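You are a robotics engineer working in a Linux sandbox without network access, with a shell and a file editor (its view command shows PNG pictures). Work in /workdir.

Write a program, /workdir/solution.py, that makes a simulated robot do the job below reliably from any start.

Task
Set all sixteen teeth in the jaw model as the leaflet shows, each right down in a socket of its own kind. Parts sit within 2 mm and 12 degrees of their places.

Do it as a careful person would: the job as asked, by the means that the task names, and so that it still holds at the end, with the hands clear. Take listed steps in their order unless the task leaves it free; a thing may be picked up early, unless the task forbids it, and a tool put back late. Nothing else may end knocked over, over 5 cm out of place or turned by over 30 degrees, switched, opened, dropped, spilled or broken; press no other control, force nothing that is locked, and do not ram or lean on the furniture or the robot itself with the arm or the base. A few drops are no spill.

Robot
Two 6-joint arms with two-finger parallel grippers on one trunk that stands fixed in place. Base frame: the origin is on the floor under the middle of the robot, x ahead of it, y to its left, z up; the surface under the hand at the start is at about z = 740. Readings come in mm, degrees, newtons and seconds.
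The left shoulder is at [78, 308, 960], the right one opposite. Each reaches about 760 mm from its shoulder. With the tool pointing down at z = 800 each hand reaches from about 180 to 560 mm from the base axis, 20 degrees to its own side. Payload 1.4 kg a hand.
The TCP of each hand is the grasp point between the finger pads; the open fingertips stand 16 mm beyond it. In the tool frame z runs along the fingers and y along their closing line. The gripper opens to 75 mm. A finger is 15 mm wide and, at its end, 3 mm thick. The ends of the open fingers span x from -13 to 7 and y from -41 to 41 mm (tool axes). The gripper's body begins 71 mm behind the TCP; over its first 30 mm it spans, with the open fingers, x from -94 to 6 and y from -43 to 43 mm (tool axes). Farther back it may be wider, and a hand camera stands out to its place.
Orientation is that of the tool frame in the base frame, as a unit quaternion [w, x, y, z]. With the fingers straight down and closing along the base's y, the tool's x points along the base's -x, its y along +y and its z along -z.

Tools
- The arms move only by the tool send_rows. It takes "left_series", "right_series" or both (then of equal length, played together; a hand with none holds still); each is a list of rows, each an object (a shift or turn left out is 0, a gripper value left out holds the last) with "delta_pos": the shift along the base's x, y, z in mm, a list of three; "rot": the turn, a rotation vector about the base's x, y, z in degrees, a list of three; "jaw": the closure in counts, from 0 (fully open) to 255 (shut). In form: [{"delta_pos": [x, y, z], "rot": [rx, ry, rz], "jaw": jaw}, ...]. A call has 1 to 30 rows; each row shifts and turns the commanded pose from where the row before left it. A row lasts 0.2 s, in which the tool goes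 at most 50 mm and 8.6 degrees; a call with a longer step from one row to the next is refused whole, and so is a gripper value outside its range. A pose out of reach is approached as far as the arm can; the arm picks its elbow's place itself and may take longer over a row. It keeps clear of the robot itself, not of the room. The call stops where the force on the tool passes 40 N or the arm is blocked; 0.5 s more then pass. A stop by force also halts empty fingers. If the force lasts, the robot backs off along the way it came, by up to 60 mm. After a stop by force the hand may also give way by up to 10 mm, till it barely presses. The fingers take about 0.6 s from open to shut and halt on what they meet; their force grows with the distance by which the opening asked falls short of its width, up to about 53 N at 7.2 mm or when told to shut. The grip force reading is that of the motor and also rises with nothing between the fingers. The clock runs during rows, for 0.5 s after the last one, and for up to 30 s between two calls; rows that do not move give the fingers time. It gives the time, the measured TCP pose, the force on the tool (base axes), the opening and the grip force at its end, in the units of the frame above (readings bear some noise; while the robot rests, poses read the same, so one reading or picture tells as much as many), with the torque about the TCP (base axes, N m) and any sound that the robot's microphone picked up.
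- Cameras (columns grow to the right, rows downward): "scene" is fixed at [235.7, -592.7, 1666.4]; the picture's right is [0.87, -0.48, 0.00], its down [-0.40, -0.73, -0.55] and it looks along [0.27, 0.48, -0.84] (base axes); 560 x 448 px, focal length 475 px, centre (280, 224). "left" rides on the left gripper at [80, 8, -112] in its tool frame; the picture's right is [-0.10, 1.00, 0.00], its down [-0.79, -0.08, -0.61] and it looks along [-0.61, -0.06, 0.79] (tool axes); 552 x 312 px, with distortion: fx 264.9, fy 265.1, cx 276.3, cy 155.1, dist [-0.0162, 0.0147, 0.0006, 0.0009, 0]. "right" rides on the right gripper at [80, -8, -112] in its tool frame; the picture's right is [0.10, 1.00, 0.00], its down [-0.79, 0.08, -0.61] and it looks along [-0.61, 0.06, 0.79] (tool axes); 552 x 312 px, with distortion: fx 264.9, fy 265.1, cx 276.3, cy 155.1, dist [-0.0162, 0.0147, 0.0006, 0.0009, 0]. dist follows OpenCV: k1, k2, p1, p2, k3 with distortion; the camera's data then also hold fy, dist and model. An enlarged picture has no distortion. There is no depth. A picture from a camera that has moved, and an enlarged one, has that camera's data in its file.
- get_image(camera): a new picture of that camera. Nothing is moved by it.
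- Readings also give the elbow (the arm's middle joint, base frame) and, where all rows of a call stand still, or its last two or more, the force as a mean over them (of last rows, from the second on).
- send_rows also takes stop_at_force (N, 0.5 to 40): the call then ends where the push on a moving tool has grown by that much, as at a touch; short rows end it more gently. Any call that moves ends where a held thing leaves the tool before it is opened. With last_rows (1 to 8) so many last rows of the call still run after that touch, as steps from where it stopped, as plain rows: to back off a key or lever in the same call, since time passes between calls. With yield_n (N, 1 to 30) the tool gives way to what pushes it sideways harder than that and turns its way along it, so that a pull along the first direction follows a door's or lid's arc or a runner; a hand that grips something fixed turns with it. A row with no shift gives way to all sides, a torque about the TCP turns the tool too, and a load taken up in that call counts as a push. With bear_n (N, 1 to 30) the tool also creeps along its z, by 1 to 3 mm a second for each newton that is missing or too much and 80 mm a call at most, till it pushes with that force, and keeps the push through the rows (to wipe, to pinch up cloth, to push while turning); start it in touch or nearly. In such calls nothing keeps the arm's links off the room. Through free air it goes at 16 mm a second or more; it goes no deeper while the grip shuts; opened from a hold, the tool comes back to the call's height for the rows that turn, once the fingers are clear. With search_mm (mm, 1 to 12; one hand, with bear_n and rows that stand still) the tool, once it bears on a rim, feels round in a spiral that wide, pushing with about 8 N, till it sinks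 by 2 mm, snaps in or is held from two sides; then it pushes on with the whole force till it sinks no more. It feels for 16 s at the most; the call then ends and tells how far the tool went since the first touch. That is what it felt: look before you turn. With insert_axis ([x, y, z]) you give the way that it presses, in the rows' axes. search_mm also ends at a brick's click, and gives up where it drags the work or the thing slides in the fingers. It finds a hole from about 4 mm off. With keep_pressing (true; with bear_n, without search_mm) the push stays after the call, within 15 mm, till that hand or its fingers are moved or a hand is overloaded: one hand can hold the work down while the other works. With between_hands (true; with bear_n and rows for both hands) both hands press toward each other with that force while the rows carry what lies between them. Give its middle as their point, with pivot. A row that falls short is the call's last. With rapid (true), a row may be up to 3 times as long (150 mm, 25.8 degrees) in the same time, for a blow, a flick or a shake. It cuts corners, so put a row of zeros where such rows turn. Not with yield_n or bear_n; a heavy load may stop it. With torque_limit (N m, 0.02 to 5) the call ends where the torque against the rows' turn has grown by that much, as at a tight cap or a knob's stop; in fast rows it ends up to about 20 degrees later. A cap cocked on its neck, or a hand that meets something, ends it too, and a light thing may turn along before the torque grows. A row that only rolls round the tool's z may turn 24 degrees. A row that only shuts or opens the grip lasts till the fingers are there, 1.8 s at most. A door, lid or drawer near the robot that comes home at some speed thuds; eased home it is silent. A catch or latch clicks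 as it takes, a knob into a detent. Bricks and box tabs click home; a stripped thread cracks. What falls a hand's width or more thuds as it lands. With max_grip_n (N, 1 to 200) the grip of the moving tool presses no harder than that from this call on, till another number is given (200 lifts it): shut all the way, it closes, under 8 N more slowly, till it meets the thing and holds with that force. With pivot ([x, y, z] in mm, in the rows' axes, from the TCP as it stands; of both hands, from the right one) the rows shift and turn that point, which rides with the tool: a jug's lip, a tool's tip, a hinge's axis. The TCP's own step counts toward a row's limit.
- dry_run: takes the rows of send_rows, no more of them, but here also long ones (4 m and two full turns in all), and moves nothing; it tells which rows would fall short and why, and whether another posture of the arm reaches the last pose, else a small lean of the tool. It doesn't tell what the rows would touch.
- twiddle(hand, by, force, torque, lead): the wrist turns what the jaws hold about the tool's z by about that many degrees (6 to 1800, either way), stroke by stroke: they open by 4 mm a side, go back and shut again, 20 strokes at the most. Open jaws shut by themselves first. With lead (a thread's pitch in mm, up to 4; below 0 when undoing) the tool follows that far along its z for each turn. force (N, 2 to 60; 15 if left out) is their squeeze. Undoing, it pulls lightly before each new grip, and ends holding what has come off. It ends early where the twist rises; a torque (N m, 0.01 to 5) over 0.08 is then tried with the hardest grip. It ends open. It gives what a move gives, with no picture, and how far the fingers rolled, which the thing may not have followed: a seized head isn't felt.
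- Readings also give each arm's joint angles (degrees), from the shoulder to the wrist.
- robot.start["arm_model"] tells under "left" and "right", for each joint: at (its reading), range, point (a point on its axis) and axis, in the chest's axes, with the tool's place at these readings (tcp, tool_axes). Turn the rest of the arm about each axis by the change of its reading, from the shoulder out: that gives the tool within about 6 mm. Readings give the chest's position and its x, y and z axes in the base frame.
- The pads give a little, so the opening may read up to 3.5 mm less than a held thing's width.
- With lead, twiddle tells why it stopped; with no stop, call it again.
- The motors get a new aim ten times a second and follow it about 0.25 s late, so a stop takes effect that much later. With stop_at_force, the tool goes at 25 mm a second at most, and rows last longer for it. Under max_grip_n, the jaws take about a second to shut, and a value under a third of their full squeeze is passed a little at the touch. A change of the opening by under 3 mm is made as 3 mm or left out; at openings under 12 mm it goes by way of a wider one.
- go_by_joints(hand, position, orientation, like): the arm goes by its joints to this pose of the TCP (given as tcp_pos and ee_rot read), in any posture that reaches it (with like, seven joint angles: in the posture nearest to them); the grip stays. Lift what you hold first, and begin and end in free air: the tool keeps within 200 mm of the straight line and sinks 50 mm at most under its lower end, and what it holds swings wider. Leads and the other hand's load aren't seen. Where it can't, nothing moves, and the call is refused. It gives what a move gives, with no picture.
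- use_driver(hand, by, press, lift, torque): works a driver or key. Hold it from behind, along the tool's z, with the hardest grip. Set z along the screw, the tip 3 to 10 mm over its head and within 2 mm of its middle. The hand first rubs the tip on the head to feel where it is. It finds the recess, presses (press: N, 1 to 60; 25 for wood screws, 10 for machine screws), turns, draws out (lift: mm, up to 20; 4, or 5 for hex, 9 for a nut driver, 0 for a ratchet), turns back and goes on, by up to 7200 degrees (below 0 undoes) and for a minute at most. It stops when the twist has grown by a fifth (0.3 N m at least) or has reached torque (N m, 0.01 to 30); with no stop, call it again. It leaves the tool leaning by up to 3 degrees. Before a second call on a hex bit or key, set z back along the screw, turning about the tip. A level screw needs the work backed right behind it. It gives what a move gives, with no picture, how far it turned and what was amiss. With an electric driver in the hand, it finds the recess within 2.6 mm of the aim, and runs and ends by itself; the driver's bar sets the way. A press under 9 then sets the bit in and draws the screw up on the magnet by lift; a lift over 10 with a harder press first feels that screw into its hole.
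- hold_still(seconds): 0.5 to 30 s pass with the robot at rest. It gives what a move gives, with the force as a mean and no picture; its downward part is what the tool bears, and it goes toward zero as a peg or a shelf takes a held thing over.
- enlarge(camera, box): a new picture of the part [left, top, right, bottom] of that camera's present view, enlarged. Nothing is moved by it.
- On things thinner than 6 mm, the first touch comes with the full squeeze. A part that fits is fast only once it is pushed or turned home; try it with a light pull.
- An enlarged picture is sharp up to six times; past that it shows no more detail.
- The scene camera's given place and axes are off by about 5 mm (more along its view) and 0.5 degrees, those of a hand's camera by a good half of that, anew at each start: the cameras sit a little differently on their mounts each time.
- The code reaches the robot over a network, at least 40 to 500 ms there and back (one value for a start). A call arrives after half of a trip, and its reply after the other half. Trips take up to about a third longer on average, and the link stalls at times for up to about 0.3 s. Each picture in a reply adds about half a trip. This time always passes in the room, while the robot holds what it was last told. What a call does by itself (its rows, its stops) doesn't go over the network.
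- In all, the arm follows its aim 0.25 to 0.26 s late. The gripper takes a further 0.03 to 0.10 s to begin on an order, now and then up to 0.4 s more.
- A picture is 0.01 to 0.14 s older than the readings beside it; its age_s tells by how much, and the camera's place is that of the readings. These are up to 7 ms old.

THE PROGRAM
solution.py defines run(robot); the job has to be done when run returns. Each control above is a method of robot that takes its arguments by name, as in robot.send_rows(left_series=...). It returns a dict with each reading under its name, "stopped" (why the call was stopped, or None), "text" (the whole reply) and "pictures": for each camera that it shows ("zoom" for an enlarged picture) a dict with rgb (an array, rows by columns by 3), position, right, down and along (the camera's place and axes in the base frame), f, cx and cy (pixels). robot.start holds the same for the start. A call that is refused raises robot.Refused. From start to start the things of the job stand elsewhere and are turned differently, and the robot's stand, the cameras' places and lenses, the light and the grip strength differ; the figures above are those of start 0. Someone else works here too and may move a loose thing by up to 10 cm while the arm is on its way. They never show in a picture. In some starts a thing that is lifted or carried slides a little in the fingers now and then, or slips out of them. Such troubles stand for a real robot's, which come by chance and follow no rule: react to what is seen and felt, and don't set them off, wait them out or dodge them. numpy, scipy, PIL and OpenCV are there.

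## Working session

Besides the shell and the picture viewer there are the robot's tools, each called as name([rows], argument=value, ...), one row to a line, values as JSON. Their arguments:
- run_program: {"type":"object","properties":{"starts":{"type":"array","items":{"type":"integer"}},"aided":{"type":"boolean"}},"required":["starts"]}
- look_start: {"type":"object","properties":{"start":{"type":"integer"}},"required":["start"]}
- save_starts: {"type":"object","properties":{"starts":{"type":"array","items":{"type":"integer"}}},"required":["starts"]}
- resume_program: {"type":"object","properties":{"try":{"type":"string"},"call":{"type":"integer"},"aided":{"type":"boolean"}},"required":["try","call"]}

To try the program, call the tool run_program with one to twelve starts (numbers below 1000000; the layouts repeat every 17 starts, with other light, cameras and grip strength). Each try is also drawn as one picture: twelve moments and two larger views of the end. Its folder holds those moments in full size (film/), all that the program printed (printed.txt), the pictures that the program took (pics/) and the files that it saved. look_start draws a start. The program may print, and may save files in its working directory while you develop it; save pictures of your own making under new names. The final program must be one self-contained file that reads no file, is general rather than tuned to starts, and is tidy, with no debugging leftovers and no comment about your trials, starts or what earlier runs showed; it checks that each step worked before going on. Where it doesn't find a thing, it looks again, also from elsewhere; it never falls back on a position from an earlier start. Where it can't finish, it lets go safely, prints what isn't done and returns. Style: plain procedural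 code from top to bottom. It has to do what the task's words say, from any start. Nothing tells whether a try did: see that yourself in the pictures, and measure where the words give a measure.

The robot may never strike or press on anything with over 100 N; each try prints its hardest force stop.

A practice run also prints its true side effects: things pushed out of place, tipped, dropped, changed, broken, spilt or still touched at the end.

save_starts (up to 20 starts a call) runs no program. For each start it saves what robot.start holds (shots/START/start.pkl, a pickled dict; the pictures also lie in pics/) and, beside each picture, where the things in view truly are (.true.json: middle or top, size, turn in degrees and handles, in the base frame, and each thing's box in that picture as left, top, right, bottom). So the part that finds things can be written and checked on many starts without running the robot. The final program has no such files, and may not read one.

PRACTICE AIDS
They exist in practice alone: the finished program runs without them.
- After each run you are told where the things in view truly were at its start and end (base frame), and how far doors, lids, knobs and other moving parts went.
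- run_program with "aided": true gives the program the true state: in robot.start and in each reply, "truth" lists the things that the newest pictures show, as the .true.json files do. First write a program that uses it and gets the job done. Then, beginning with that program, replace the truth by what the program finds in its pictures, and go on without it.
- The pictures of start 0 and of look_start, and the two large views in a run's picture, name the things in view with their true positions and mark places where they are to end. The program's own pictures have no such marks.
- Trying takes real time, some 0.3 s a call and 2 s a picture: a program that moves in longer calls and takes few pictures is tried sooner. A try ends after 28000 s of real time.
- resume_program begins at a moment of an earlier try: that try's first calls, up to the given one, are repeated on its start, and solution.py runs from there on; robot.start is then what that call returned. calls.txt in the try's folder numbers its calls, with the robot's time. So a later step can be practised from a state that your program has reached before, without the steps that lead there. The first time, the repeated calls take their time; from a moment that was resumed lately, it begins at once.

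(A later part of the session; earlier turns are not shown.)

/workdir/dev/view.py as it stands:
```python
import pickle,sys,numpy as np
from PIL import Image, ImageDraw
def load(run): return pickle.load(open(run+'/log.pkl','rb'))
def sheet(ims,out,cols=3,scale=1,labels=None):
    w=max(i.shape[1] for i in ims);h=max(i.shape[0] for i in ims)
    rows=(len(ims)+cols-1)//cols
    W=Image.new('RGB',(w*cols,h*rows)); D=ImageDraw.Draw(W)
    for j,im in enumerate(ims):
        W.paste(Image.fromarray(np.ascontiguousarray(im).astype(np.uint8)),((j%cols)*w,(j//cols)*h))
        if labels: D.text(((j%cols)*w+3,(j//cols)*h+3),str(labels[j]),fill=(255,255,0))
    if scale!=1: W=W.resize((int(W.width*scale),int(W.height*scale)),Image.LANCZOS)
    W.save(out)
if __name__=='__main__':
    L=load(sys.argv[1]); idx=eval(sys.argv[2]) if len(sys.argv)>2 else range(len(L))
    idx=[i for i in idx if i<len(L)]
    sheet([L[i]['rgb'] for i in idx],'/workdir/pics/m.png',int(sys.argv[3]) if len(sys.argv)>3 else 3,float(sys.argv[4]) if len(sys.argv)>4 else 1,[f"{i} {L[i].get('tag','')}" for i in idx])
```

```bash
mkdir -p /workdir/src; cd /workdir; cat > src/a_model.py <<'E'
"""Set sixteen teeth from two trays into the jaw model, in the order of the leaflet."""
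import itertools
from types import SimpleNamespace

import cv2
import numpy as np
from scipy.optimize import linear_sum_assignment

# ---------------------------------------------------------------- the things (mm, degrees)

ORDER = ('wisdom tooth', 'molar', 'premolar', 'canine', 'incisor')
WISDOM, MOLAR, PREMOLAR, CANINE, INCISOR = ORDER
TABLE_Z, TRAY_Z, GUM_Z = 740.0, 775.5, 795.0

# A tooth's frame: origin in the middle of its neck, x along the row of teeth, z up.
# A crown is a stack of rounded rectangles: height, half size in x, half size in y.
CROWN = {
    WISDOM: [(0, 10.1, 10.9), (3, 12.5, 12.7), (7.5, 13.5, 13.5), (12, 13.3, 13.3), (16, 12.5, 12.5), (19, 10.5, 10.5), (21, 7.5, 7.5)],
    MOLAR: [(0, 13, 12.6), (3.5, 15.8, 14.5), (8, 17, 15.5), (13, 16.8, 15.3), (17, 16, 14.5), (20.5, 13.5, 12), (23, 9.5, 8.5)],
    PREMOLAR: [(0, 6.3, 9.9), (4, 9, 11.8), (9, 10.4, 12.3), (14.5, 10.5, 12.3), (19.5, 9.6, 11.6), (23.5, 7, 9.5), (26, 2.5, 6.5)],
    CANINE: [(0, 6.3, 8.75), (5, 8.3, 10.5), (12, 10, 10.9), (18, 10.5, 9.6), (25, 8, 6.3), (30, 4.5, 3.3), (33.8, 1, 1)],
    INCISOR: [(0, 5.05, 7.15), (4, 5.7, 8.5), (10, 6.6, 8.6), (16, 7.4, 6.8), (22, 7.9, 4.2), (26.5, 8, 2.1), (29, 7, 1)],
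}
ROOT = [(0, 1.0), (-24.5, 0.55), (-27, 0.3)]   # height, share of the neck's size
MOUTH = {WISDOM: (11.9, 12.6), MOLAR: (14.8, 14.3), PREMOLAR: (8.05, 11.7), CANINE: (8.1, 10.5), INCISOR: (6.6, 8.75)}

# One half of the jaw; origin between the front sockets, x to the back: kind, x, y, turn.
SOCKETS = [(INCISOR, 0, 10.59, 82.4), (INCISOR, 5.77, 30.97, 64.0), (CANINE, 20.49, 49.05, 37.8),
           (PREMOLAR, 41.96, 61.89, 26.4), (PREMOLAR, 64.23, 71.58, 19.8), (MOLAR, 93.74, 80.59, 15.7),
           (MOLAR, 129.93, 90.01, 13.2), (WISDOM, 162.9, 97.47, 12.4)]
TRAY_HALF = (116, 66)
TRAY_HOLES = [(x, y) for y in (-33, 33) for x in (-87, -29, 29, 87)]
TRAYS = ('tray 1', 'tray 2')

# ---------------------------------------------------------------- the robot

SIDE = {'left': 1, 'right': -1}
WRIST = np.array([-44, 0, -166.3])   # in the tool's frame
UPPER_ARM, FOREARM, ELBOW_BEND, WRIST_LINK = 264.0, 252.2, 13.77, 74.0
# A finger's sections: tool z, x of its back edge, thickness. Its front edge is at x = 7.
FINGER = np.array([(16, -6, 3), (6, -13, 4), (0, -19, 5), (-15, -33, 10), (-33, -52, 19), (-44, -72, 27), (-52, -90, 33)])
# Corners of a fingertip: tool x, distance outward from the pad, tool z.
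FINGERTIP = np.array([(6, 0, 15), (-5, 0, 15), (7, 1, 16), (7, 3, 16), (-6, 1, 16), (7, 0, -8), (7, 6.5, -8), (-25, 0, -8)], float)


# ---------------------------------------------------------------- geometry

def turn(vector):
    return cv2.Rodrigues(np.radians(np.asarray(vector, float)))[0]


def turn_of(rotation):
    return np.degrees(cv2.Rodrigues(np.ascontiguousarray(rotation))[0].ravel())


def pose(place=(0, 0, 0), rotation=np.eye(3)):
    result = np.eye(4)
    result[:3, :3], result[:3, 3] = rotation, place
    return result


def nudge(values):
    """The pose of a shift and a turn, six numbers."""
    return pose(values[:3], turn(values[3:]))


def flat(x, y, z, yaw):
    return pose((x, y, z), turn([0, 0, yaw]))


def inverse(frame):
    return pose(-frame[:3, 3] @ frame[:3, :3], frame[:3, :3].T)


def carry(frame, points):
    return np.asarray(points, float) @ frame[:3, :3].T + frame[:3, 3]


def raised(frame, height):
    return pose((0, 0, height)) @ frame


def pointing(yaw, pitch, roll=0):
    """Fingers down, then leant away from the camera by pitch and sideways by roll."""
    return turn([0, 0, yaw]) @ turn([0, -pitch, 0]) @ turn([roll, 0, 0]) @ np.diag([-1.0, 1, -1])


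def rings(sections, power=2.8):
    """Points round a stack of rounded rectangles."""
    angle = np.linspace(0, 2 * np.pi, 24, endpoint=False)
    c, s = np.cos(angle), np.sin(angle)
    radius = (abs(c) ** power + abs(s) ** power) ** (-1 / power)
    return np.concatenate([np.stack([a * radius * c, b * radius * s, z + 0 * c], 1) for z, a, b in sections])


def root_points(kind):
    _, a, b = CROWN[kind][0]
    return rings([(z, a * share, b * share) for z, share in ROOT])


# ---------------------------------------------------------------- kinematics

def forward(hand, q):
    """The tool's pose at these joint angles."""
    side = SIDE[hand]
    lean = np.radians([q[1], q[1] + q[2] - ELBOW_BEND, q[1] + q[2] + q[3]])
    links = np.array([UPPER_ARM, FOREARM, WRIST_LINK])
    swing = turn([0, 0, -side * q[0]])
    wrist = np.array([60, side * 300, 960]) + swing @ [20 + links @ np.sin(lean), 0, links @ np.cos(lean)]
    rotation = (swing @ turn([0, np.degrees(lean[2]) - 180, 0]) @ turn([side * (q[4] - 90), 0, 0])
                @ turn([0, 0, side * q[5]]) @ np.diag([-1.0, 1, -1]))
    return pose(wrist - rotation @ WRIST, rotation)


def joints(hand, frame):
    """Joint angles for one pose or an array of poses, and the reach that is left over."""
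    side, rotation = SIDE[hand], frame[..., :3, :3]
    wrist = frame[..., :3, 3] + rotation @ WRIST - [60, side * 300, 960]
    swing = np.arctan2(wrist[..., 1], wrist[..., 0])
    c, s = np.cos(swing)[..., None], np.sin(swing)[..., None]
    out = c * rotation[..., 0, :] + s * rotation[..., 1, :]
    across = c * rotation[..., 1, :] - s * rotation[..., 0, :]
    up = rotation[..., 2, :]
    lean = np.arctan2(out[..., 2], up[..., 2]) % (2 * np.pi)
    r = np.hypot(wrist[..., 0], wrist[..., 1]) - 20 - WRIST_LINK * np.sin(lean)
    z = wrist[..., 2] - WRIST_LINK * np.cos(lean)
    bend = np.arccos(np.clip((r * r + z * z - UPPER_ARM ** 2 - FOREARM ** 2) / (2 * UPPER_ARM * FOREARM), -1, 1))
    upper = np.arctan2(r, z) - np.arctan2(FOREARM * np.sin(bend), UPPER_ARM + FOREARM * np.cos(bend))
    axis = np.sin(lean)[..., None] * up - np.cos(lean)[..., None] * out
    q = np.stack([-side * swing, upper, bend, lean - upper - bend, side * np.arcsin(np.clip(across[..., 2], -1, 1)),
                  -side * np.arctan2(axis[..., 1], -axis[..., 0])], -1)
    return np.degrees(q) + [0, 0, ELBOW_BEND, -ELBOW_BEND, 90, 0], UPPER_ARM + FOREARM - np.hypot(r, z)

E
cat > src/b_see.py <<'E'

# ---------------------------------------------------------------- what is believed
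# One Kalman filter holds all that is uncertain: each arm's joint errors, base and camera mount,
# the scene camera's place, the places of jaw and trays, and how the held tooth sits in the fingers.

SPREAD = {'scene': [6, 6, 6, 0.5, 0.5, 0.5], 'tooth': [1, 1, 1, 1, 1, 1]}
for _name in ('jaw',) + TRAYS:
    SPREAD[_name] = [15, 15, 0.5, 4]
for _name in SIDE:
    SPREAD[_name + ' joints'] = [1.2, 1.5, 1.5, 3, 2.5, 2.5]
    SPREAD[_name + ' base'] = [10, 8, 6, 0.3, 0.3, 0.3]
    SPREAD[_name + ' camera'] = [4, 4, 5, 0.3, 0.3, 0.3]
_ends = np.cumsum([len(spread) for spread in SPREAD.values()])
SLOT = {name: np.arange(end - len(SPREAD[name]), end) for name, end in zip(SPREAD, _ends)}

W = SimpleNamespace()   # the robot, the belief and the state of the job


def believe(name, values, spread):
    """Forget what was known of this part of the belief and start from these values."""
    slot = SLOT[name]
    W.x[slot] = values
    W.cov[slot, :] = W.cov[:, slot] = 0
    W.cov[slot, slot] = np.square(spread)


def true_tool(hand, q, x):
    return nudge(x[SLOT[hand + ' base']]) @ forward(hand, q + x[SLOT[hand + ' joints']])


def read_joints(hand, frame):
    """The readings at which the tool truly is at this pose, and the reach left over."""
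    q, spare = joints(hand, inverse(nudge(W.x[SLOT[hand + ' base']])) @ frame)
    return q - W.x[SLOT[hand + ' joints']], spare


def thing(name, x=None):
    return flat(*(W.x if x is None else x)[SLOT[name]])


def seat(hole):
    return thing(hole.body) @ hole.frame


def camera_pose(shot, x):
    if shot.camera == 'scene':
        return shot.frame @ nudge(x[SLOT['scene']])
    return true_tool(shot.camera, shot.q, x) @ W.mount[shot.camera] @ nudge(x[SLOT[shot.camera + ' camera']])


def in_camera(shot, body, x):
    """A body's pose in the frame of the camera that took the shot."""
    if body in ('tool', 'held'):
        tool = inverse(W.mount[shot.camera] @ nudge(x[SLOT[shot.camera + ' camera']]))
        return tool if body == 'tool' else tool @ W.tooth @ nudge(x[SLOT['tooth']])
    if body == 'tooth':
        return inverse(camera_pose(shot, x)) @ W.tooth @ nudge(x[SLOT['tooth']])
    return inverse(camera_pose(shot, x)) @ thing(body, x)


# ---------------------------------------------------------------- pictures

def picture_pose(picture):
    u, _, v = np.linalg.svd(np.array([picture['right'], picture['down'], picture['along']]).T)
    return pose(picture['position'], u @ v)


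def grey_gains(rgb):
    """Channel gains that take out a camera's colour cast and exposure."""
    pixels = rgb.reshape(-1, 3).astype(np.float32)
    pixels = pixels[(pixels.min(1) > 70) & (pixels.max(1) < 245) & (pixels.max(1) < 1.3 * pixels.min(1))]
    cast = np.median(pixels / pixels.mean(1, keepdims=True), 0)
    return (1 / cast).astype(np.float32)


def develop(camera, picture, gap):
    """A shot: the camera's data and, for each look, an image that is high on what has that look."""
    rgb = cv2.GaussianBlur(picture['rgb'].astype(np.float32) * W.gains[camera], (0, 0), 0.7)
    r, g, b = rgb.transpose(2, 0, 1)
    low, high = rgb.min(2), rgb.max(2)
    shot = SimpleNamespace(camera=camera, frame=picture_pose(picture), f=picture['f'], gap=gap, rgb=rgb,
                           centre=np.array([picture['cx'], picture['cy']]), size=np.array(r.shape[::-1]))
    shot.looks = {'crown': 2 * low - high + 0.5 * np.minimum(r - b, 0),
                  'root': 2 * (g - b) + 0.3 * g,
                  'socket': np.where(r > 1.12 * g, -g, np.nan),
                  'hole': np.where(b > r, -b, np.nan),
                  'finger': -np.minimum(high, 110),
                  'gum': np.clip((r - np.maximum(g, b)) / 25, 0, 1) * np.clip((g - 60) / 40, 0, 1),
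                  'tray': np.clip((b - r) / (b + 20) / 0.2, 0, 1) * np.clip((b - 50) / 40, 0, 1)}
    if camera != 'scene':
        shot.q = joints(camera, shot.frame @ inverse(W.mount[camera]))[0]
        travel = np.abs(shot.q - W.last_q.get(camera, shot.q)).max()
        slot = SLOT[camera + ' joints']
        W.cov[slot, slot] += 0.06 ** 2 + 0.2 ** 2 * min(travel / 40, 1)
        W.last_q[camera] = shot.q
    return shot


def pixels(shot, points):
    return points[:, :2] / np.maximum(points[:, 2:], 1) * shot.f + shot.centre


def sample(image, uv):
    uv = uv.astype(np.float32) - 0.5
    return cv2.remap(image, uv[..., 0], uv[..., 1], cv2.INTER_LINEAR, borderValue=np.nan)


# ---------------------------------------------------------------- fitting outlines
# A part is a convex set of points on a body, with a look (or None, if it only hides others).

def part(body, points, look, hole=None):
    return SimpleNamespace(body=body, points=points, look=look, hole=hole)


def hole_part(hole, kind, full):
    if full:
        return part(hole.body, carry(hole.frame, rings(CROWN[kind])), 'crown', hole)
    return part(hole.body, carry(hole.frame, rings([(0, *MOUTH[kind])])), 'socket' if hole.body == 'jaw' else 'hole', hole)


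def hole_parts(body):
    return [hole_part(hole, hole.kind, hole.full) for hole in W.holes if hole.body == body]


def hand_parts(shot, look=None):
    """The fingers and the gripper's body, as a hand's own camera sees them."""
    if shot.camera == 'scene':
        return []
    shank = [(x, y, z) for z, back, thick in [(-6, -24, 7), *FINGER[3:]] for x in (back, 7) for y in (0, thick)]
    parts = [part('tool', np.array(list(itertools.product((-94, 8), (-75, 75), (-55, -85))), float), None)]
    for side in (1, -1):
        for points, its_look in ((shank, None), (FINGERTIP, look)):
            parts.append(part('tool', (np.array(points) + [0, shot.gap / 2, 0]) * [1, side, 1], its_look))
    return parts


def outlines(shot, parts, x):
    """For each part, points along what can be seen of its outline, with their pixels and outward normals."""
    frames = {body: in_camera(shot, body, x) for body in {p.body for p in parts}}
    seen = [carry(frames[p.body], p.points) for p in parts]
    hidden = np.zeros(shot.size[::-1], np.uint8)
    result = []
    for i in sorted(range(len(parts)), key=lambda i: np.linalg.norm(seen[i].mean(0)) - 100 * (parts[i].body == 'held')):
        if seen[i][:, 2].min() < 15:
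            continue
        corners = pixels(shot, seen[i])
        hull = cv2.convexHull(corners.astype(np.float32), returnPoints=False).ravel()
        if parts[i].look:
            hull = np.append(hull, hull[0])
            sides = np.diff(corners[hull], axis=0)
            lengths = np.linalg.norm(sides, axis=1) + 1e-9
            along = np.append(0, np.cumsum(lengths))
            scale = shot.f / seen[i][:, 2].mean()
            at = np.arange(0.3, along[-1], max(1.5 * scale, 2))
            points = np.stack([np.interp(at, along, column) for column in parts[i].points[hull].T], 1)
            normal = (sides[:, ::-1] * [1, -1] / lengths[:, None])[np.searchsorted(along, at) - 1]
            uv = pixels(shot, carry(frames[parts[i].body], points))
            free = ((uv > 3) & (uv < shot.size - 3)).all(1)
            free[free] = hidden[uv[free, 1].astype(int), uv[free, 0].astype(int)] == 0
            if free.any():
                result.append(SimpleNamespace(part=parts[i], points=points[free], uv=uv[free], normal=normal[free],
                                              scale=scale, share=free.mean()))
        border = [np.round(np.clip(corners[hull], -5000, 5000)).astype(np.int32)]
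        cv2.fillPoly(hidden, border, 1)
        cv2.polylines(hidden, border, True, 1, 2)
    return result


def find_edges(shot, line, reach):
    """How many pixels outside each outline point the picture shows an edge; nan where it shows none."""
    reach = max(reach * line.scale, 2.0)
    steps, half = np.linspace(-reach, reach, 41), max(1.0, reach / 6)
    inner, outer = (sample(shot.looks[line.part.look], line.uv[:, None] + line.normal[:, None] * (steps + d)[:, None])
                    for d in (-half, half))
    contrast = np.nan_to_num(inner - outer)
    best = (contrast * (1 - 0.4 * (steps / reach) ** 2)).argmax(1)
    good = (contrast[np.arange(len(best)), best] > 10) & (best > 0) & (best < 40)
    return np.where(good, steps[best], np.nan)


def agreement(shot, lines):
    """The share of the outline points at which the picture shows an edge, and their number."""
    hits = [np.abs(find_edges(shot, line, 2.5)) < max(0.7 * line.scale, 0.7) for line in lines]
    return (np.concatenate(hits).mean(), sum(map(len, hits))) if hits else (0.0, 0)


def fit(shot, parts, start=None, reaches=(5, 3.5, 2.5, 2, 1.5)):
    """The belief that brings the parts' outlines onto the picture's edges (iterated Kalman update)."""
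    x = (W.x if start is None else start).copy()
    cov = W.cov
    bodies = {p.body for p in parts if p.look}
    names = [body for body in bodies if body in SLOT] + ['tooth'] * ('held' in bodies)
    names += ['scene'] if shot.camera == 'scene' else [shot.camera + what for what in (' joints', ' base', ' camera')]
    used = np.concatenate([SLOT[name] for name in names])
    for reach in reaches:
        lines = outlines(shot, parts, x)
        information, pull = np.zeros((len(x), len(x))), np.zeros(len(x))
        for body in bodies:
            own = [line for line in lines if line.part.body == body]
            if not own:
                continue
            offset = np.concatenate([find_edges(shot, line, reach) for line in own])
            good = np.isfinite(offset)
            points, uv, normal = (np.concatenate([getattr(line, key) for line in own])[good] for key in ('points', 'uv', 'normal'))
            noise = np.concatenate([np.full(len(line.uv), np.hypot(0.6, 0.7 * line.scale)) for line in own])[good]
            slope = np.zeros((len(uv), len(x)))
            for k in used:
                moved = x.copy()
                moved[k] += 0.01
                slope[:, k] = ((pixels(shot, carry(in_camera(shot, body, moved), points)) - uv) * normal).sum(1) / 0.01
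            weight = 1 / (noise ** 2 + (offset[good] * 3 / reach) ** 2)
            information += slope.T @ (slope * weight[:, None])
            pull += slope.T @ (weight * (offset[good] + slope @ (x - W.x)))
        cov = np.linalg.solve(np.eye(len(x)) + W.cov @ information, W.cov)
        x = W.x + cov @ pull
    lines = outlines(shot, parts, x)
    share, count = agreement(shot, lines)
    return SimpleNamespace(x=x, cov=(cov + cov.T) / 2, lines=lines, share=share, count=count)


def accept(result):
    W.x, W.cov = result.x, result.cov


# ---------------------------------------------------------------- searching for jaw and trays

def top_view(shot, look, middle, half, z, step):
    """The picture as seen from above on the plane at height z; rows run along x, columns along y."""
    grid = np.arange(-half, half + 1, step)
    points = np.stack(np.meshgrid(middle[0] + grid, middle[1] + grid, [z], indexing='ij'), -1).reshape(-1, 3)
    uv = pixels(shot, carry(inverse(camera_pose(shot, W.x)), points)).reshape(len(grid), len(grid), 2)
    return np.nan_to_num(sample(shot.looks[look], uv))


def template(body, yaw, half, step):
    """High where the gum, or a tray's top, would show from above; low in the holes and round about."""
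    image = np.zeros((2 * int(half / step) + 1,) * 2, np.float32)

    def corners(points):
        return [np.round(carry(flat(0, 0, 0, yaw), points)[:, 1::-1] / step + len(image) // 2).astype(np.int32)]

    holes = [hole for hole in W.holes if hole.body == body]
    if body == 'jaw':
        arch = corners(sorted((hole.frame[:3, 3] for hole in holes), key=lambda place: place[1]))
        cv2.polylines(image, arch, False, -0.5, int(64 / step))
        cv2.polylines(image, arch, False, 1, int(42 / step))
    else:
        for border, value in ((22, -0.7), (0, 1)):
            a, b = np.add(TRAY_HALF, border)
            cv2.fillPoly(image, corners([(a, b, 0), (-a, b, 0), (-a, -b, 0), (a, -b, 0)]), value)
    for hole in holes:
        cv2.fillPoly(image, corners(carry(hole.frame, rings([(0, *MOUTH[hole.kind])]))), -1.5)
    return image


def candidates(shot, body, middle, span, yaws, count, keep_off=()):
    """The likeliest places (x, y, yaw) of a body within span of middle."""
    step, half = 3, 222 if body == 'jaw' else 165
    span = step * int(span / step)
    view = top_view(shot, 'gum' if body == 'jaw' else 'tray', middle, span + half, W.x[SLOT[body]][2], step)
    scores = np.array([cv2.matchTemplate(view, template(body, yaw, half, step), cv2.TM_CCORR) for yaw in yaws])
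    grid = np.arange(-span, span + 1, step)
    xs, ys = np.meshgrid(middle[0] + grid, middle[1] + grid, indexing='ij')
    for place, radius in keep_off:
        scores[:, np.hypot(xs - place[0], ys - place[1]) < radius] = -np.inf
    found = []
    for _ in range(count):
        k, i, j = np.unravel_index(scores.argmax(), scores.shape)
        found.append((xs[i, j], ys[i, j], yaws[k]))
        scores[max(k - 1, 0):k + 2, max(i - 2, 0):i + 3, max(j - 2, 0):j + 3] = -np.inf
    return found


def placed(body, place):
    x = W.x.copy()
    x[SLOT[body][[0, 1, 3]]] = place
    return x

E
cat > dev/off.py <<'E'
import sys,pickle,time; sys.path.insert(0,'/workdir/dev')
from view import load,sheet
for f in ('a_model','b_see'): exec(open(f'/workdir/src/{f}.py').read())
from scipy.spatial.transform import Rotation as Rot
np.set_printoptions(suppress=True,linewidth=170)
LAYS=pickle.load(open('/workdir/dev/layouts.pkl','rb'))
FULLK={'mol':MOLAR,'inc':INCISOR,'pre':PREMOLAR,'wis':WISDOM,'can':CANINE}
LAY={'left':['mol','inc','pre','wis','can','mol','inc','pre'],'right':['pre','mol','inc','can','wis','inc','pre','mol']}
def readpose(r,h):
    q=r[h+'_ee_rot']; return pose(r[h+'_tcp_pos'],Rot.from_quat([*q[1:],q[0]]).as_matrix())
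def setup(s):
    st=pickle.load(open(f'/workdir/shots/{s}/start.pkl','rb'))
    W.x=np.zeros(_ends[-1]); W.cov=np.diag(np.concatenate(list(SPREAD.values()))**2.); W.last_q={}
    W.gains={c:grey_gains(p['rgb']) for c,p in st['pictures'].items()}
    W.mount={h:inverse(readpose(st,h))@picture_pose(st['pictures'][h]) for h in SIDE}
    W.holes=[SimpleNamespace(body='jaw',kind=k,frame=flat(x,y*sd,0,a*sd),full=False) for sd in (1,-1) for k,x,y,a in SOCKETS]
    for b,h in zip(TRAYS,SIDE):
        W.holes+=[SimpleNamespace(body=b,kind=FULLK[k],frame=flat(x,y,0,0),full=True) for k,(x,y) in zip(LAY[h],TRAY_HOLES)]
        x,y,a=LAYS[s][h]; W.x[SLOT[b]]=(x,y,TRAY_Z,a)
    x,y,a=LAYS[s]['jaw']; W.x[SLOT['jaw']]=(x,y,GUM_Z,a); W.tooth=np.eye(4)
    return st
def shotof(p): return develop(p['cam'],p,p['state'].get(p['cam']+'_finger_gap',0))
def overlay(shot,lines,k=2):
    im=cv2.resize(np.clip(shot.rgb,0,255).astype(np.uint8),None,fx=k,fy=k,interpolation=cv2.INTER_CUBIC)
    for l in lines:
        o=find_edges(shot,l,2.5)
        for u,e in zip(l.uv,o): cv2.circle(im,(int(u[0]*k),int(u[1]*k)),1,(0,255,0) if abs(e)<max(.7*l.scale,.7) else (255,0,0) if np.isfinite(e) else (255,255,0),-1 )
    return im
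E
cat > dev/t3.py <<'E'
exec(open('/workdir/dev/off.py').read())
ims=[]
for s in (0,2,7,16):
    setup(s); L=load(f'/workdir/runs/008_start{s}'); print(s,W.gains)
    first=set()
    for i in [3,4,25]+list(range(12,25))+list(range(5,12))+list(range(33,46))+list(range(26,33)):
        p=L[i]; sh=shotof(p); t0=time.time()
        body='jaw' if p['tag']=='jaw' else TRAYS[0] if 'left' in p['tag']+p['cam'] else TRAYS[1]
        parts=hole_parts(body)+hand_parts(sh); x0=W.x.copy()
        if (p['cam'],body) not in first:
            first.add((p['cam'],body)); o=W.x[SLOT[body]]
            rs=[fit(sh,parts,placed(body,c),(9,7,5,3.5,2.5,2,1.5)) for c in candidates(sh,body,o[:2],45,o[3]+np.arange(-10,11,2),3)]
            print('   cands',[round(r.share,2) for r in rs]); r=max(rs,key=lambda r:r.share)
        else: r=fit(sh,parts)
        d=(inverse(in_camera(sh,body,x0))@in_camera(sh,body,r.x)); c=np.array([80,0,0.]) if body=='jaw' else np.zeros(3)
        print(s,i,p['cam'],body,round(r.share,2),r.count,(carry(d,c)-c).round(1),turn_of(d[:3,:3]).round(1),round(time.time()-t0,2))
        accept(r)
        if s==0 and i in (4,5,7,14,26,29): ims.append(overlay(sh,r.lines)[:624])
    print({k:W.x[v].round(1).tolist() for k,v in SLOT.items()})
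sheet(ims,'/workdir/pics/m.png',2,.85)
E
python3 dev/t3.py > /tmp/o.txt; grep -vE "^(7|16) [0-9]" /tmp/o.txt | cut -c1-700 | head -120
```

```text
0 {'scene': array([1.0225226, 0.9947917, 0.9833333], dtype=float32), 'right': array([1.0352113 , 0.9949875 , 0.97270954], dtype=float32), 'left': array([1.0213178, 1.       , 0.9800725], dtype=float32)}
   cands [np.float64(1.0), np.float64(0.09), np.float64(0.09)]
0 3 scene jaw 1.0 602 [-0.1  2.1 -0.3] [-0.  -0.5  0.4] 0.11
   cands [np.float64(0.53), np.float64(0.53), np.float64(0.52)]
0 4 scene tray 1 0.53 417 [-3.5 -2.7  1.6] [-0.1  0.1 -0.6] 0.07
   cands [np.float64(0.86), np.float64(0.86), np.float64(0.86)]
0 25 scene tray 2 0.86 447 [-2.  -4.1  3.1] [-0.1 -0.1  0.3] 0.07
   cands [np.float64(0.03), np.float64(0.03), np.float64(0.04)]
0 12 left jaw 0.04 382 [ 56.6  27.  -28.7] [ 4.5 -1.7  2.4] 0.13
0 13 left jaw 0.03 367 [-2.1  0.6  0.6] [-0.  -0.1  0. ] 0.03
0 14 left jaw 0.04 340 [-0.2 -2.4  0.5] [-0.7  0.2 -0.2] 0.03
0 15 left jaw 0.02 511 [0.9 0.1 3.6] [ 0.4 -0.2  0.3] 0.03
0 16 left jaw 0.03 393 [ 1.8 -0.9  2.2] [-0.5  0.  -0.2] 0.03
0 17 left jaw 0.06 330 [ 2.8  1.  -0.3] [-0.3 -0.1  0.7] 0.03
0 18 left jaw 0.04 410 [ 0.5 -1.4  2.7] [-0.2 -0.2 -0.1] 0.03
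0 19 left jaw 0.04 386 [-2.1  0.1 -1.5] [ 0.   0.3 -0.1] 0.03
0 20 left jaw 0.04 406 [1.2 1.7 1. ] [-0.  -0.1  0.2] 0.03
0 21 left jaw 0.02 474 [-2.2 -0.2 -1.1] [ 0.   0.3 -0.1] 0.03
0 22 left jaw 0.05 436 [ 1.7 -3.5 -0.7] [ 0.3 -0.2 -0.9] 0.03
0 23 left jaw 0.03 384 [-1.  -0.8 -0.3] [ 0.1  0.1 -0.1] 0.03
0 24 left jaw 0.05 329 [ 0.5 -2.   2.4] [-0.1 -0.1 -0.1] 0.03
   cands [np.float64(0.31), np.float64(0.31), np.float64(0.23)]
0 5 left tray 1 0.31 286 [ 19.5 -31.7   8.3] [-0.5 -2.   2.5] 0.1
0 6 left tray 1 0.18 362 [-2.5  0.6  5.2] [0.7 0.  0.1] 0.02
0 7 left tray 1 0.11 344 [-1.2 -0.1 -0.6] [-0.1  0.1 -0.1] 0.02
0 8 left tray 1 0.46 272 [ 3.9 -6.4  4.4] [-0.2 -0.8  0. ] 0.02
0 9 left tray 1 0.06 330 [-0.7  0.3  0.4] [-0.   0.1 -0.1] 0.02
0 10 left tray 1 0.09 333 [-1.5 -0.7 -0. ] [-0.   0.   0.2] 0.02
0 11 left tray 1 0.08 318 [-1.3 -0.5 -1.2] [-0.1  0.1  0. ] 0.02
   cands [np.float64(0.1), np.float64(0.1), np.float64(0.09)]
0 33 right jaw 0.1 315 [-12.3  49.  -13.6] [0.7 0.8 6.2] 0.13
0 34 right jaw 0.14 478 [-2.  -1.5  2.6] [-1.9 -1.3 -2.7] 0.03
0 35 right jaw 0.02 534 [ 1.  -1.7 -1.7] [ 0.   0.3 -0.2] 0.03
0 36 right jaw 0.06 402 [ 1.9 -2.7  3.9] [ 0.3 -0.4  0. ] 0.03
0 37 right jaw 0.05 446 [-1.4 -0.9 -0.3] [ 0.1  0.1 -0.2] 0.03
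0 38 right jaw 0.06 424 [0.  1.  0.5] [ 0.1 -0.1  0.1] 0.03
0 39 right jaw 0.03 481 [0.2 2.5 1.3] [ 0.1 -0.1  0.2] 0.03
0 40 right jaw 0.11 377 [-0.6  1.3 -0.1] [-0.  -0.2  0.5] 0.03
0 41 right jaw 0.04 457 [-1.5 -0.1 -2. ] [-0.2  0.3  0.1] 0.03
0 42 right jaw 0.1 424 [ 2.1 -0.2  0.5] [-0.1 -0.2 -0. ] 0.03
0 43 right jaw 0.06 370 [-0.2  1.  -2.8] [-0.4  0.   0.1] 0.03
0 44 right jaw 0.07 441 [-0.5  1.4 -0.2] [0.  0.  0.1] 0.03
0 45 right jaw 0.12 371 [ 0.3 -0.   0.7] [-0.1 -0.1 -0.3] 0.03
   cands [np.float64(0.44), np.float64(0.42), np.float64(0.12)]
0 26 right tray 2 0.44 248 [ 17.1 -18.9  13.2] [-0.5 -1.  -4.8] 0.1
0 27 right tray 2 0.53 296 [ 3.4 -3.1 -1. ] [-0.5  1.5 -0.8] 0.02
0 28 right tray 2 0.54 268 [1.8 3.7 2.7] [ 0.7  0.4 -0.4] 0.02
0 29 right tray 2 0.24 331 [ 1.1 -2.1 -0.8] [-0.1 -0.5  0.3] 0.02
0 30 right tray 2 0.43 289 [-2.3 -1.4 -0.9] [ 0.1  1.1 -0.7] 0.02
0 31 right tray 2 0.48 349 [2.4 1.3 1.8] [ 0.3  0.9 -0.5] 0.02
0 32 right tray 2 0.58 344 [0.2 3.5 3.7] [0.6 0.3 0.2] 0.02
{'scene': [10.9, 3.6, -1.9, -0.1, -0.7, -0.4], 'tooth': [0.0, 0.0, 0.0, 0.0, 0.0, 0.0], 'jaw': [504.6, -60.4, 792.4, -6.9], 'tray 1': [593.1, 231.0, 776.7, -90.8], 'tray 2': [419.0, -362.6, 776.9, -73.0], 'left joints': [3.4, 0.8, 0.7, -1.0, -2.0, 0.7], 'left base': [-17.1, 25.8, 9.5, -0.7, -0.0, -0.1], 'left camera': [-9.0, 6.4, 2.8, -0.6, 0.9, 0.8], 'right joints': [2.6, -1.4, 0.6, 1.2, 0.7, 0.8], 'right base': [1.1, -6.8, -14.1, 1.0, 0.3, -0.1], 'right camera': [-4.9, 4.5, -5.5, -0.4, -0.0, 0.1]}
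2 {'scene': array([1.0410509, 0.991342 , 0.9713804], dtype=float32), 'right': array([1.0155039, 1.0060976, 0.9855855], dtype=float32), 'left': array([1.005291 , 1.0102249, 0.9847328], dtype=float32)}
   cands [np.float64(1.0), np.float64(0.1), np.float64(0.12)]
2 3 scene jaw 1.0 432 [ 0.4 -1.3  0.7] [-0.1 -0.2 -0.8] 0.1
   cands [np.float64(0.66), np.float64(0.66), np.float64(0.25)]
2 4 scene tray 1 0.66 402 [-2.9  9.7  3.5] [0.  0.1 0.3] 0.07
   cands [np.float64(0.68), np.float64(0.67), np.float64(0.67)]
2 25 scene tray 2 0.68 327 [ 4.3 12.8  1.4] [-0.  -0.1  0.1] 0.07
   cands [np.float64(1.0), np.float64(0.27), np.float64(0.07)]
2 12 left jaw 1.0 372 [-7.9 -2.8  8.4] [-0.8 -0.9 -4.1] 0.13
2 13 left jaw 0.99 396 [1.  1.1 2.2] [ 0.  -0.1  0.2] 0.03
2 14 left jaw 0.99 387 [-1.5 -2.4 -0.3] [-0.1  0.1 -0.1] 0.03
2 15 left jaw 1.0 536 [-0.5  1.4 -0.9] [ 0.2  0.1 -0. ] 0.03
2 16 left jaw 1.0 418 [1.2 1.2 0.8] [-0.1 -0.1  0.2] 0.03
2 17 left jaw 1.0 501 [-1.2 -1.2 -0.5] [ 0.1  0.  -0.2] 0.03
2 18 left jaw 0.99 496 [0.1 0.5 2.5] [-0.2 -0.2  0.1] 0.03
2 19 left jaw 1.0 469 [-1.2 -1.7 -2.1] [ 0.1  0.1 -0.2] 0.03
2 20 left jaw 1.0 499 [2.  2.7 0.1] [ 0.  -0.1  0.3] 0.03
2 21 left jaw 0.99 536 [-0.5 -0.9  1. ] [-0.1 -0.  -0.1] 0.03
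2 22 left jaw 1.0 434 [-0.4 -1.5  0.4] [-0.   0.1  0. ] 0.03
2 23 left jaw 1.0 462 [ 0.4  1.1 -0.9] [ 0.3  0.  -0.1] 0.03
2 24 left jaw 0.99 435 [-0.4  0.2  0.3] [-0.1  0.1  0. ] 0.03
   cands [np.float64(0.54), np.float64(0.55), np.float64(0.56)]
2 5 left tray 1 0.56 322 [ 8.6 -1.3 -5.4] [-0.4 -0.3 -0.6] 0.11
2 6 left tray 1 0.63 332 [0.9 1.  0.3] [ 0.2 -0.2  0.3] 0.02
2 7 left tray 1 0.56 388 [-2.5 -1.4 -1.1] [-0.2  0.4  0.2] 0.02
2 8 left tray 1 0.58 324 [3.2 0.3 0.8] [ 0.2  0.1 -0.3] 0.02
2 9 left tray 1 0.65 376 [-4.4  0.3  0.2] [-0.1 -0.   0.6] 0.02
2 10 left tray 1 0.66 329 [ 2.2 -2.3  0.2] [-0.3  0.1 -0.4] 0.02
2 11 left tray 1 0.64 293 [0.7 1.2 0.7] [ 0.1  0.  -0. ] 0.02
   cands [np.float64(0.13), np.float64(0.07), np.float64(0.03)]
2 33 right jaw 0.13 296 [26.6 49.7  2.5] [-0.9 -0.6  7.6] 0.13
2 34 right jaw 0.07 543 [ 1.5 -1.5 -0.7] [-0.1  0.3 -0.1] 0.03
2 35 right jaw 0.05 273 [-0.3 -0.5 -1. ] [-0.1  0.1 -0.1] 0.03
2 36 right jaw 0.14 347 [-0.3 -5.  -0.5] [-0.2  0.  -0.5] 0.03
2 37 right jaw 0.1 308 [0.5 1.5 1.3] [ 0.  -0.1  0.1] 0.03
2 38 right jaw 0.11 402 [ 0.5  1.3 -0.5] [-0.2  0.2 -0.1] 0.03
2 39 right jaw 0.12 396 [-1.3 -0.1  0.2] [ 0.1  0.2 -0. ] 0.03
2 40 right jaw 0.04 425 [-0.1 -1.6 -0.6] [-0.1  0.1 -0.1] 0.03
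2 41 right jaw 0.04 407 [ 0.1 -0.   0.2] [ 0. -0.  0.] 0.03
2 42 right jaw 0.12 364 [-0.  -1.7 -0.4] [ 0.1  0.1 -0.2] 0.03
2 43 right jaw 0.08 342 [ 0.5  1.7 -0.1] [ 0.  -0.   0.2] 0.03
2 44 right jaw 0.08 406 [ 0.7  0.9 -1.4] [-0.1 -0.   0.1] 0.03
2 45 right jaw 0.11 276 [0.2 0.6 1.1] [ 0.2 -0.  -0. ] 0.03
   cands [np.float64(0.26), np.float64(0.24), np.float64(0.26)]
2 26 right tray 2 0.26 295 [ 30.5 -50.6  -4.5] [-4.  -0.2 -6.3] 0.1
2 27 right tray 2 0.08 357 [ 2.3 -0.  -1.8] [-0.1 -0.2  0.1] 0.02
2 28 right tray 2 0.01 272 [-3.5 -2.9 -0.7] [-0.3  0.1  0.3] 0.02
2 29 right tray 2 0.04 255 [-0.2 -2.3 -0.6] [-0.3  0.  -0. ] 0.02
2 30 right tray 2 0.05 248 [-2.5 -0.7 -1.2] [-0.1  0.2 -0.3] 0.02
2 31 right tray 2 0.03 287 [ 0.  -2.3 -2. ] [-0.5  0.1  0. ] 0.02
2 32 right tray 2 0.25 326 [-0.7 -3.5  4.8] [-0.  -0.1 -0.6] 0.02
{'scene': [-6.0, 5.7, -3.2, -0.0, 0.4, 0.0], 'tooth': [0.0, 0.0, 0.0, 0.0, 0.0, 0.0], 'jaw': [527.3, 28.8, 796.2, 4.1], 'tray 1': [544.6, 334.4, 775.2, -79.0], 'tray 2': [508.1, -274.8, 774.7, -79.4], 'left joints': [-0.8, -0.0, 0.3, 0.3, 1.6, 2.9], 'left base': [2.0, -4.2, 2.0, -0.1, 0.3, 0.0], 'left camera': [-1.3, -2.0, -0.2, 0.1, -0.0, -0.1], 'right joints': [4.3, -3.1, 3.6, -4.2, 0.8, 4.4], 'right base': [-11.4, -13.1, -19.5, 1.1, -0.2, 0.1], 'right camera': [-6.0, 9.2, -10.4, -0.3, -1.1, -0.5]}
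7 {'scene': array([0.98039216, 1.0116279 , 1.0080807 ], dtype=float32), 'right': array([1.0342466 , 0.99627554, 0.97903574], dtype=float32), 'left': array([1.0358423, 1.       , 0.9681373], dtype=float32)}
   cands [np.float64(0.97), np.float64(0.09), np.float64(0.11)]
   cands [np.float64(0.2), np.float64(0.13), np.float64(0.1)]
   cands [np.float64(0.65), np.float64(0.65), np.float64(0.65)]
   cands [np.float64(1.0), np.float64(0.05), np.float64(0.14)]
   cands [np.float64(0.68), np.float64(0.68), np.float64(0.68)]
   cands [np.float64(0.06), np.float64(0.04), np.float64(0.11)]
   cands [np.float64(0.16), np.float64(0.06), np.float64(0.15)]
{'scene': [-5.1, 8.7, -2.6, 0.0, 0.4, 0.7], 'tooth': [0.0, 0.0, 0.0, 0.0, 0.0, 0.0], 'jaw': [478.5, 116.9, 794.2, 12.5], 'tray 1': [472.5, 448.3, 775.5, -42.3], 'tray 2': [466.3, -177.4, 776.2, -89.0], 'left joints': [-0.5, -0.0, 1.1, 2.7, -3.7, 1.8], 'left base': [19.7, 8.9, 2.1, 0.2, 0.0, -0.1], 'left camera': [3.4, -2.9, -2.5, -0.2, 0.1, -0.0], 'right joints': [3.1, 1.5, 0.2, -2.4, -0.5, 5.4], 'right base': [-10.1, -27.3, 12.2, -0.5, -0.5, 0.2], 'right camera': [0.9, 8.4, 13.0, 0.1, 0.2, 0.0]}
16 {'scene': array([1.0140845, 1.0129199, 0.974359 ], dtype=float32), 'right': array([1.0379747, 1.0105263, 0.9558823], dtype=float32), 'left': array([1.0373564, 1.0182291, 0.9492754], dtype=float32)}
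   cands [np.float64(1.0), np.float64(0.09), np.float64(0.09)]
   cands [np.float64(0.54), np.float64(0.52), np.float64(0.53)]
   cands [np.float64(0.06), np.float64(0.08), np.float64(0.08)]
   cands [np.float64(1.0), np.float64(0.06), np.float64(0.07)]
   cands [np.float64(0.65), np.float64(0.64), np.float64(0.65)]
   cands [np.float64(0.27), np.float64(0.78), np.float64(0.22)]
```

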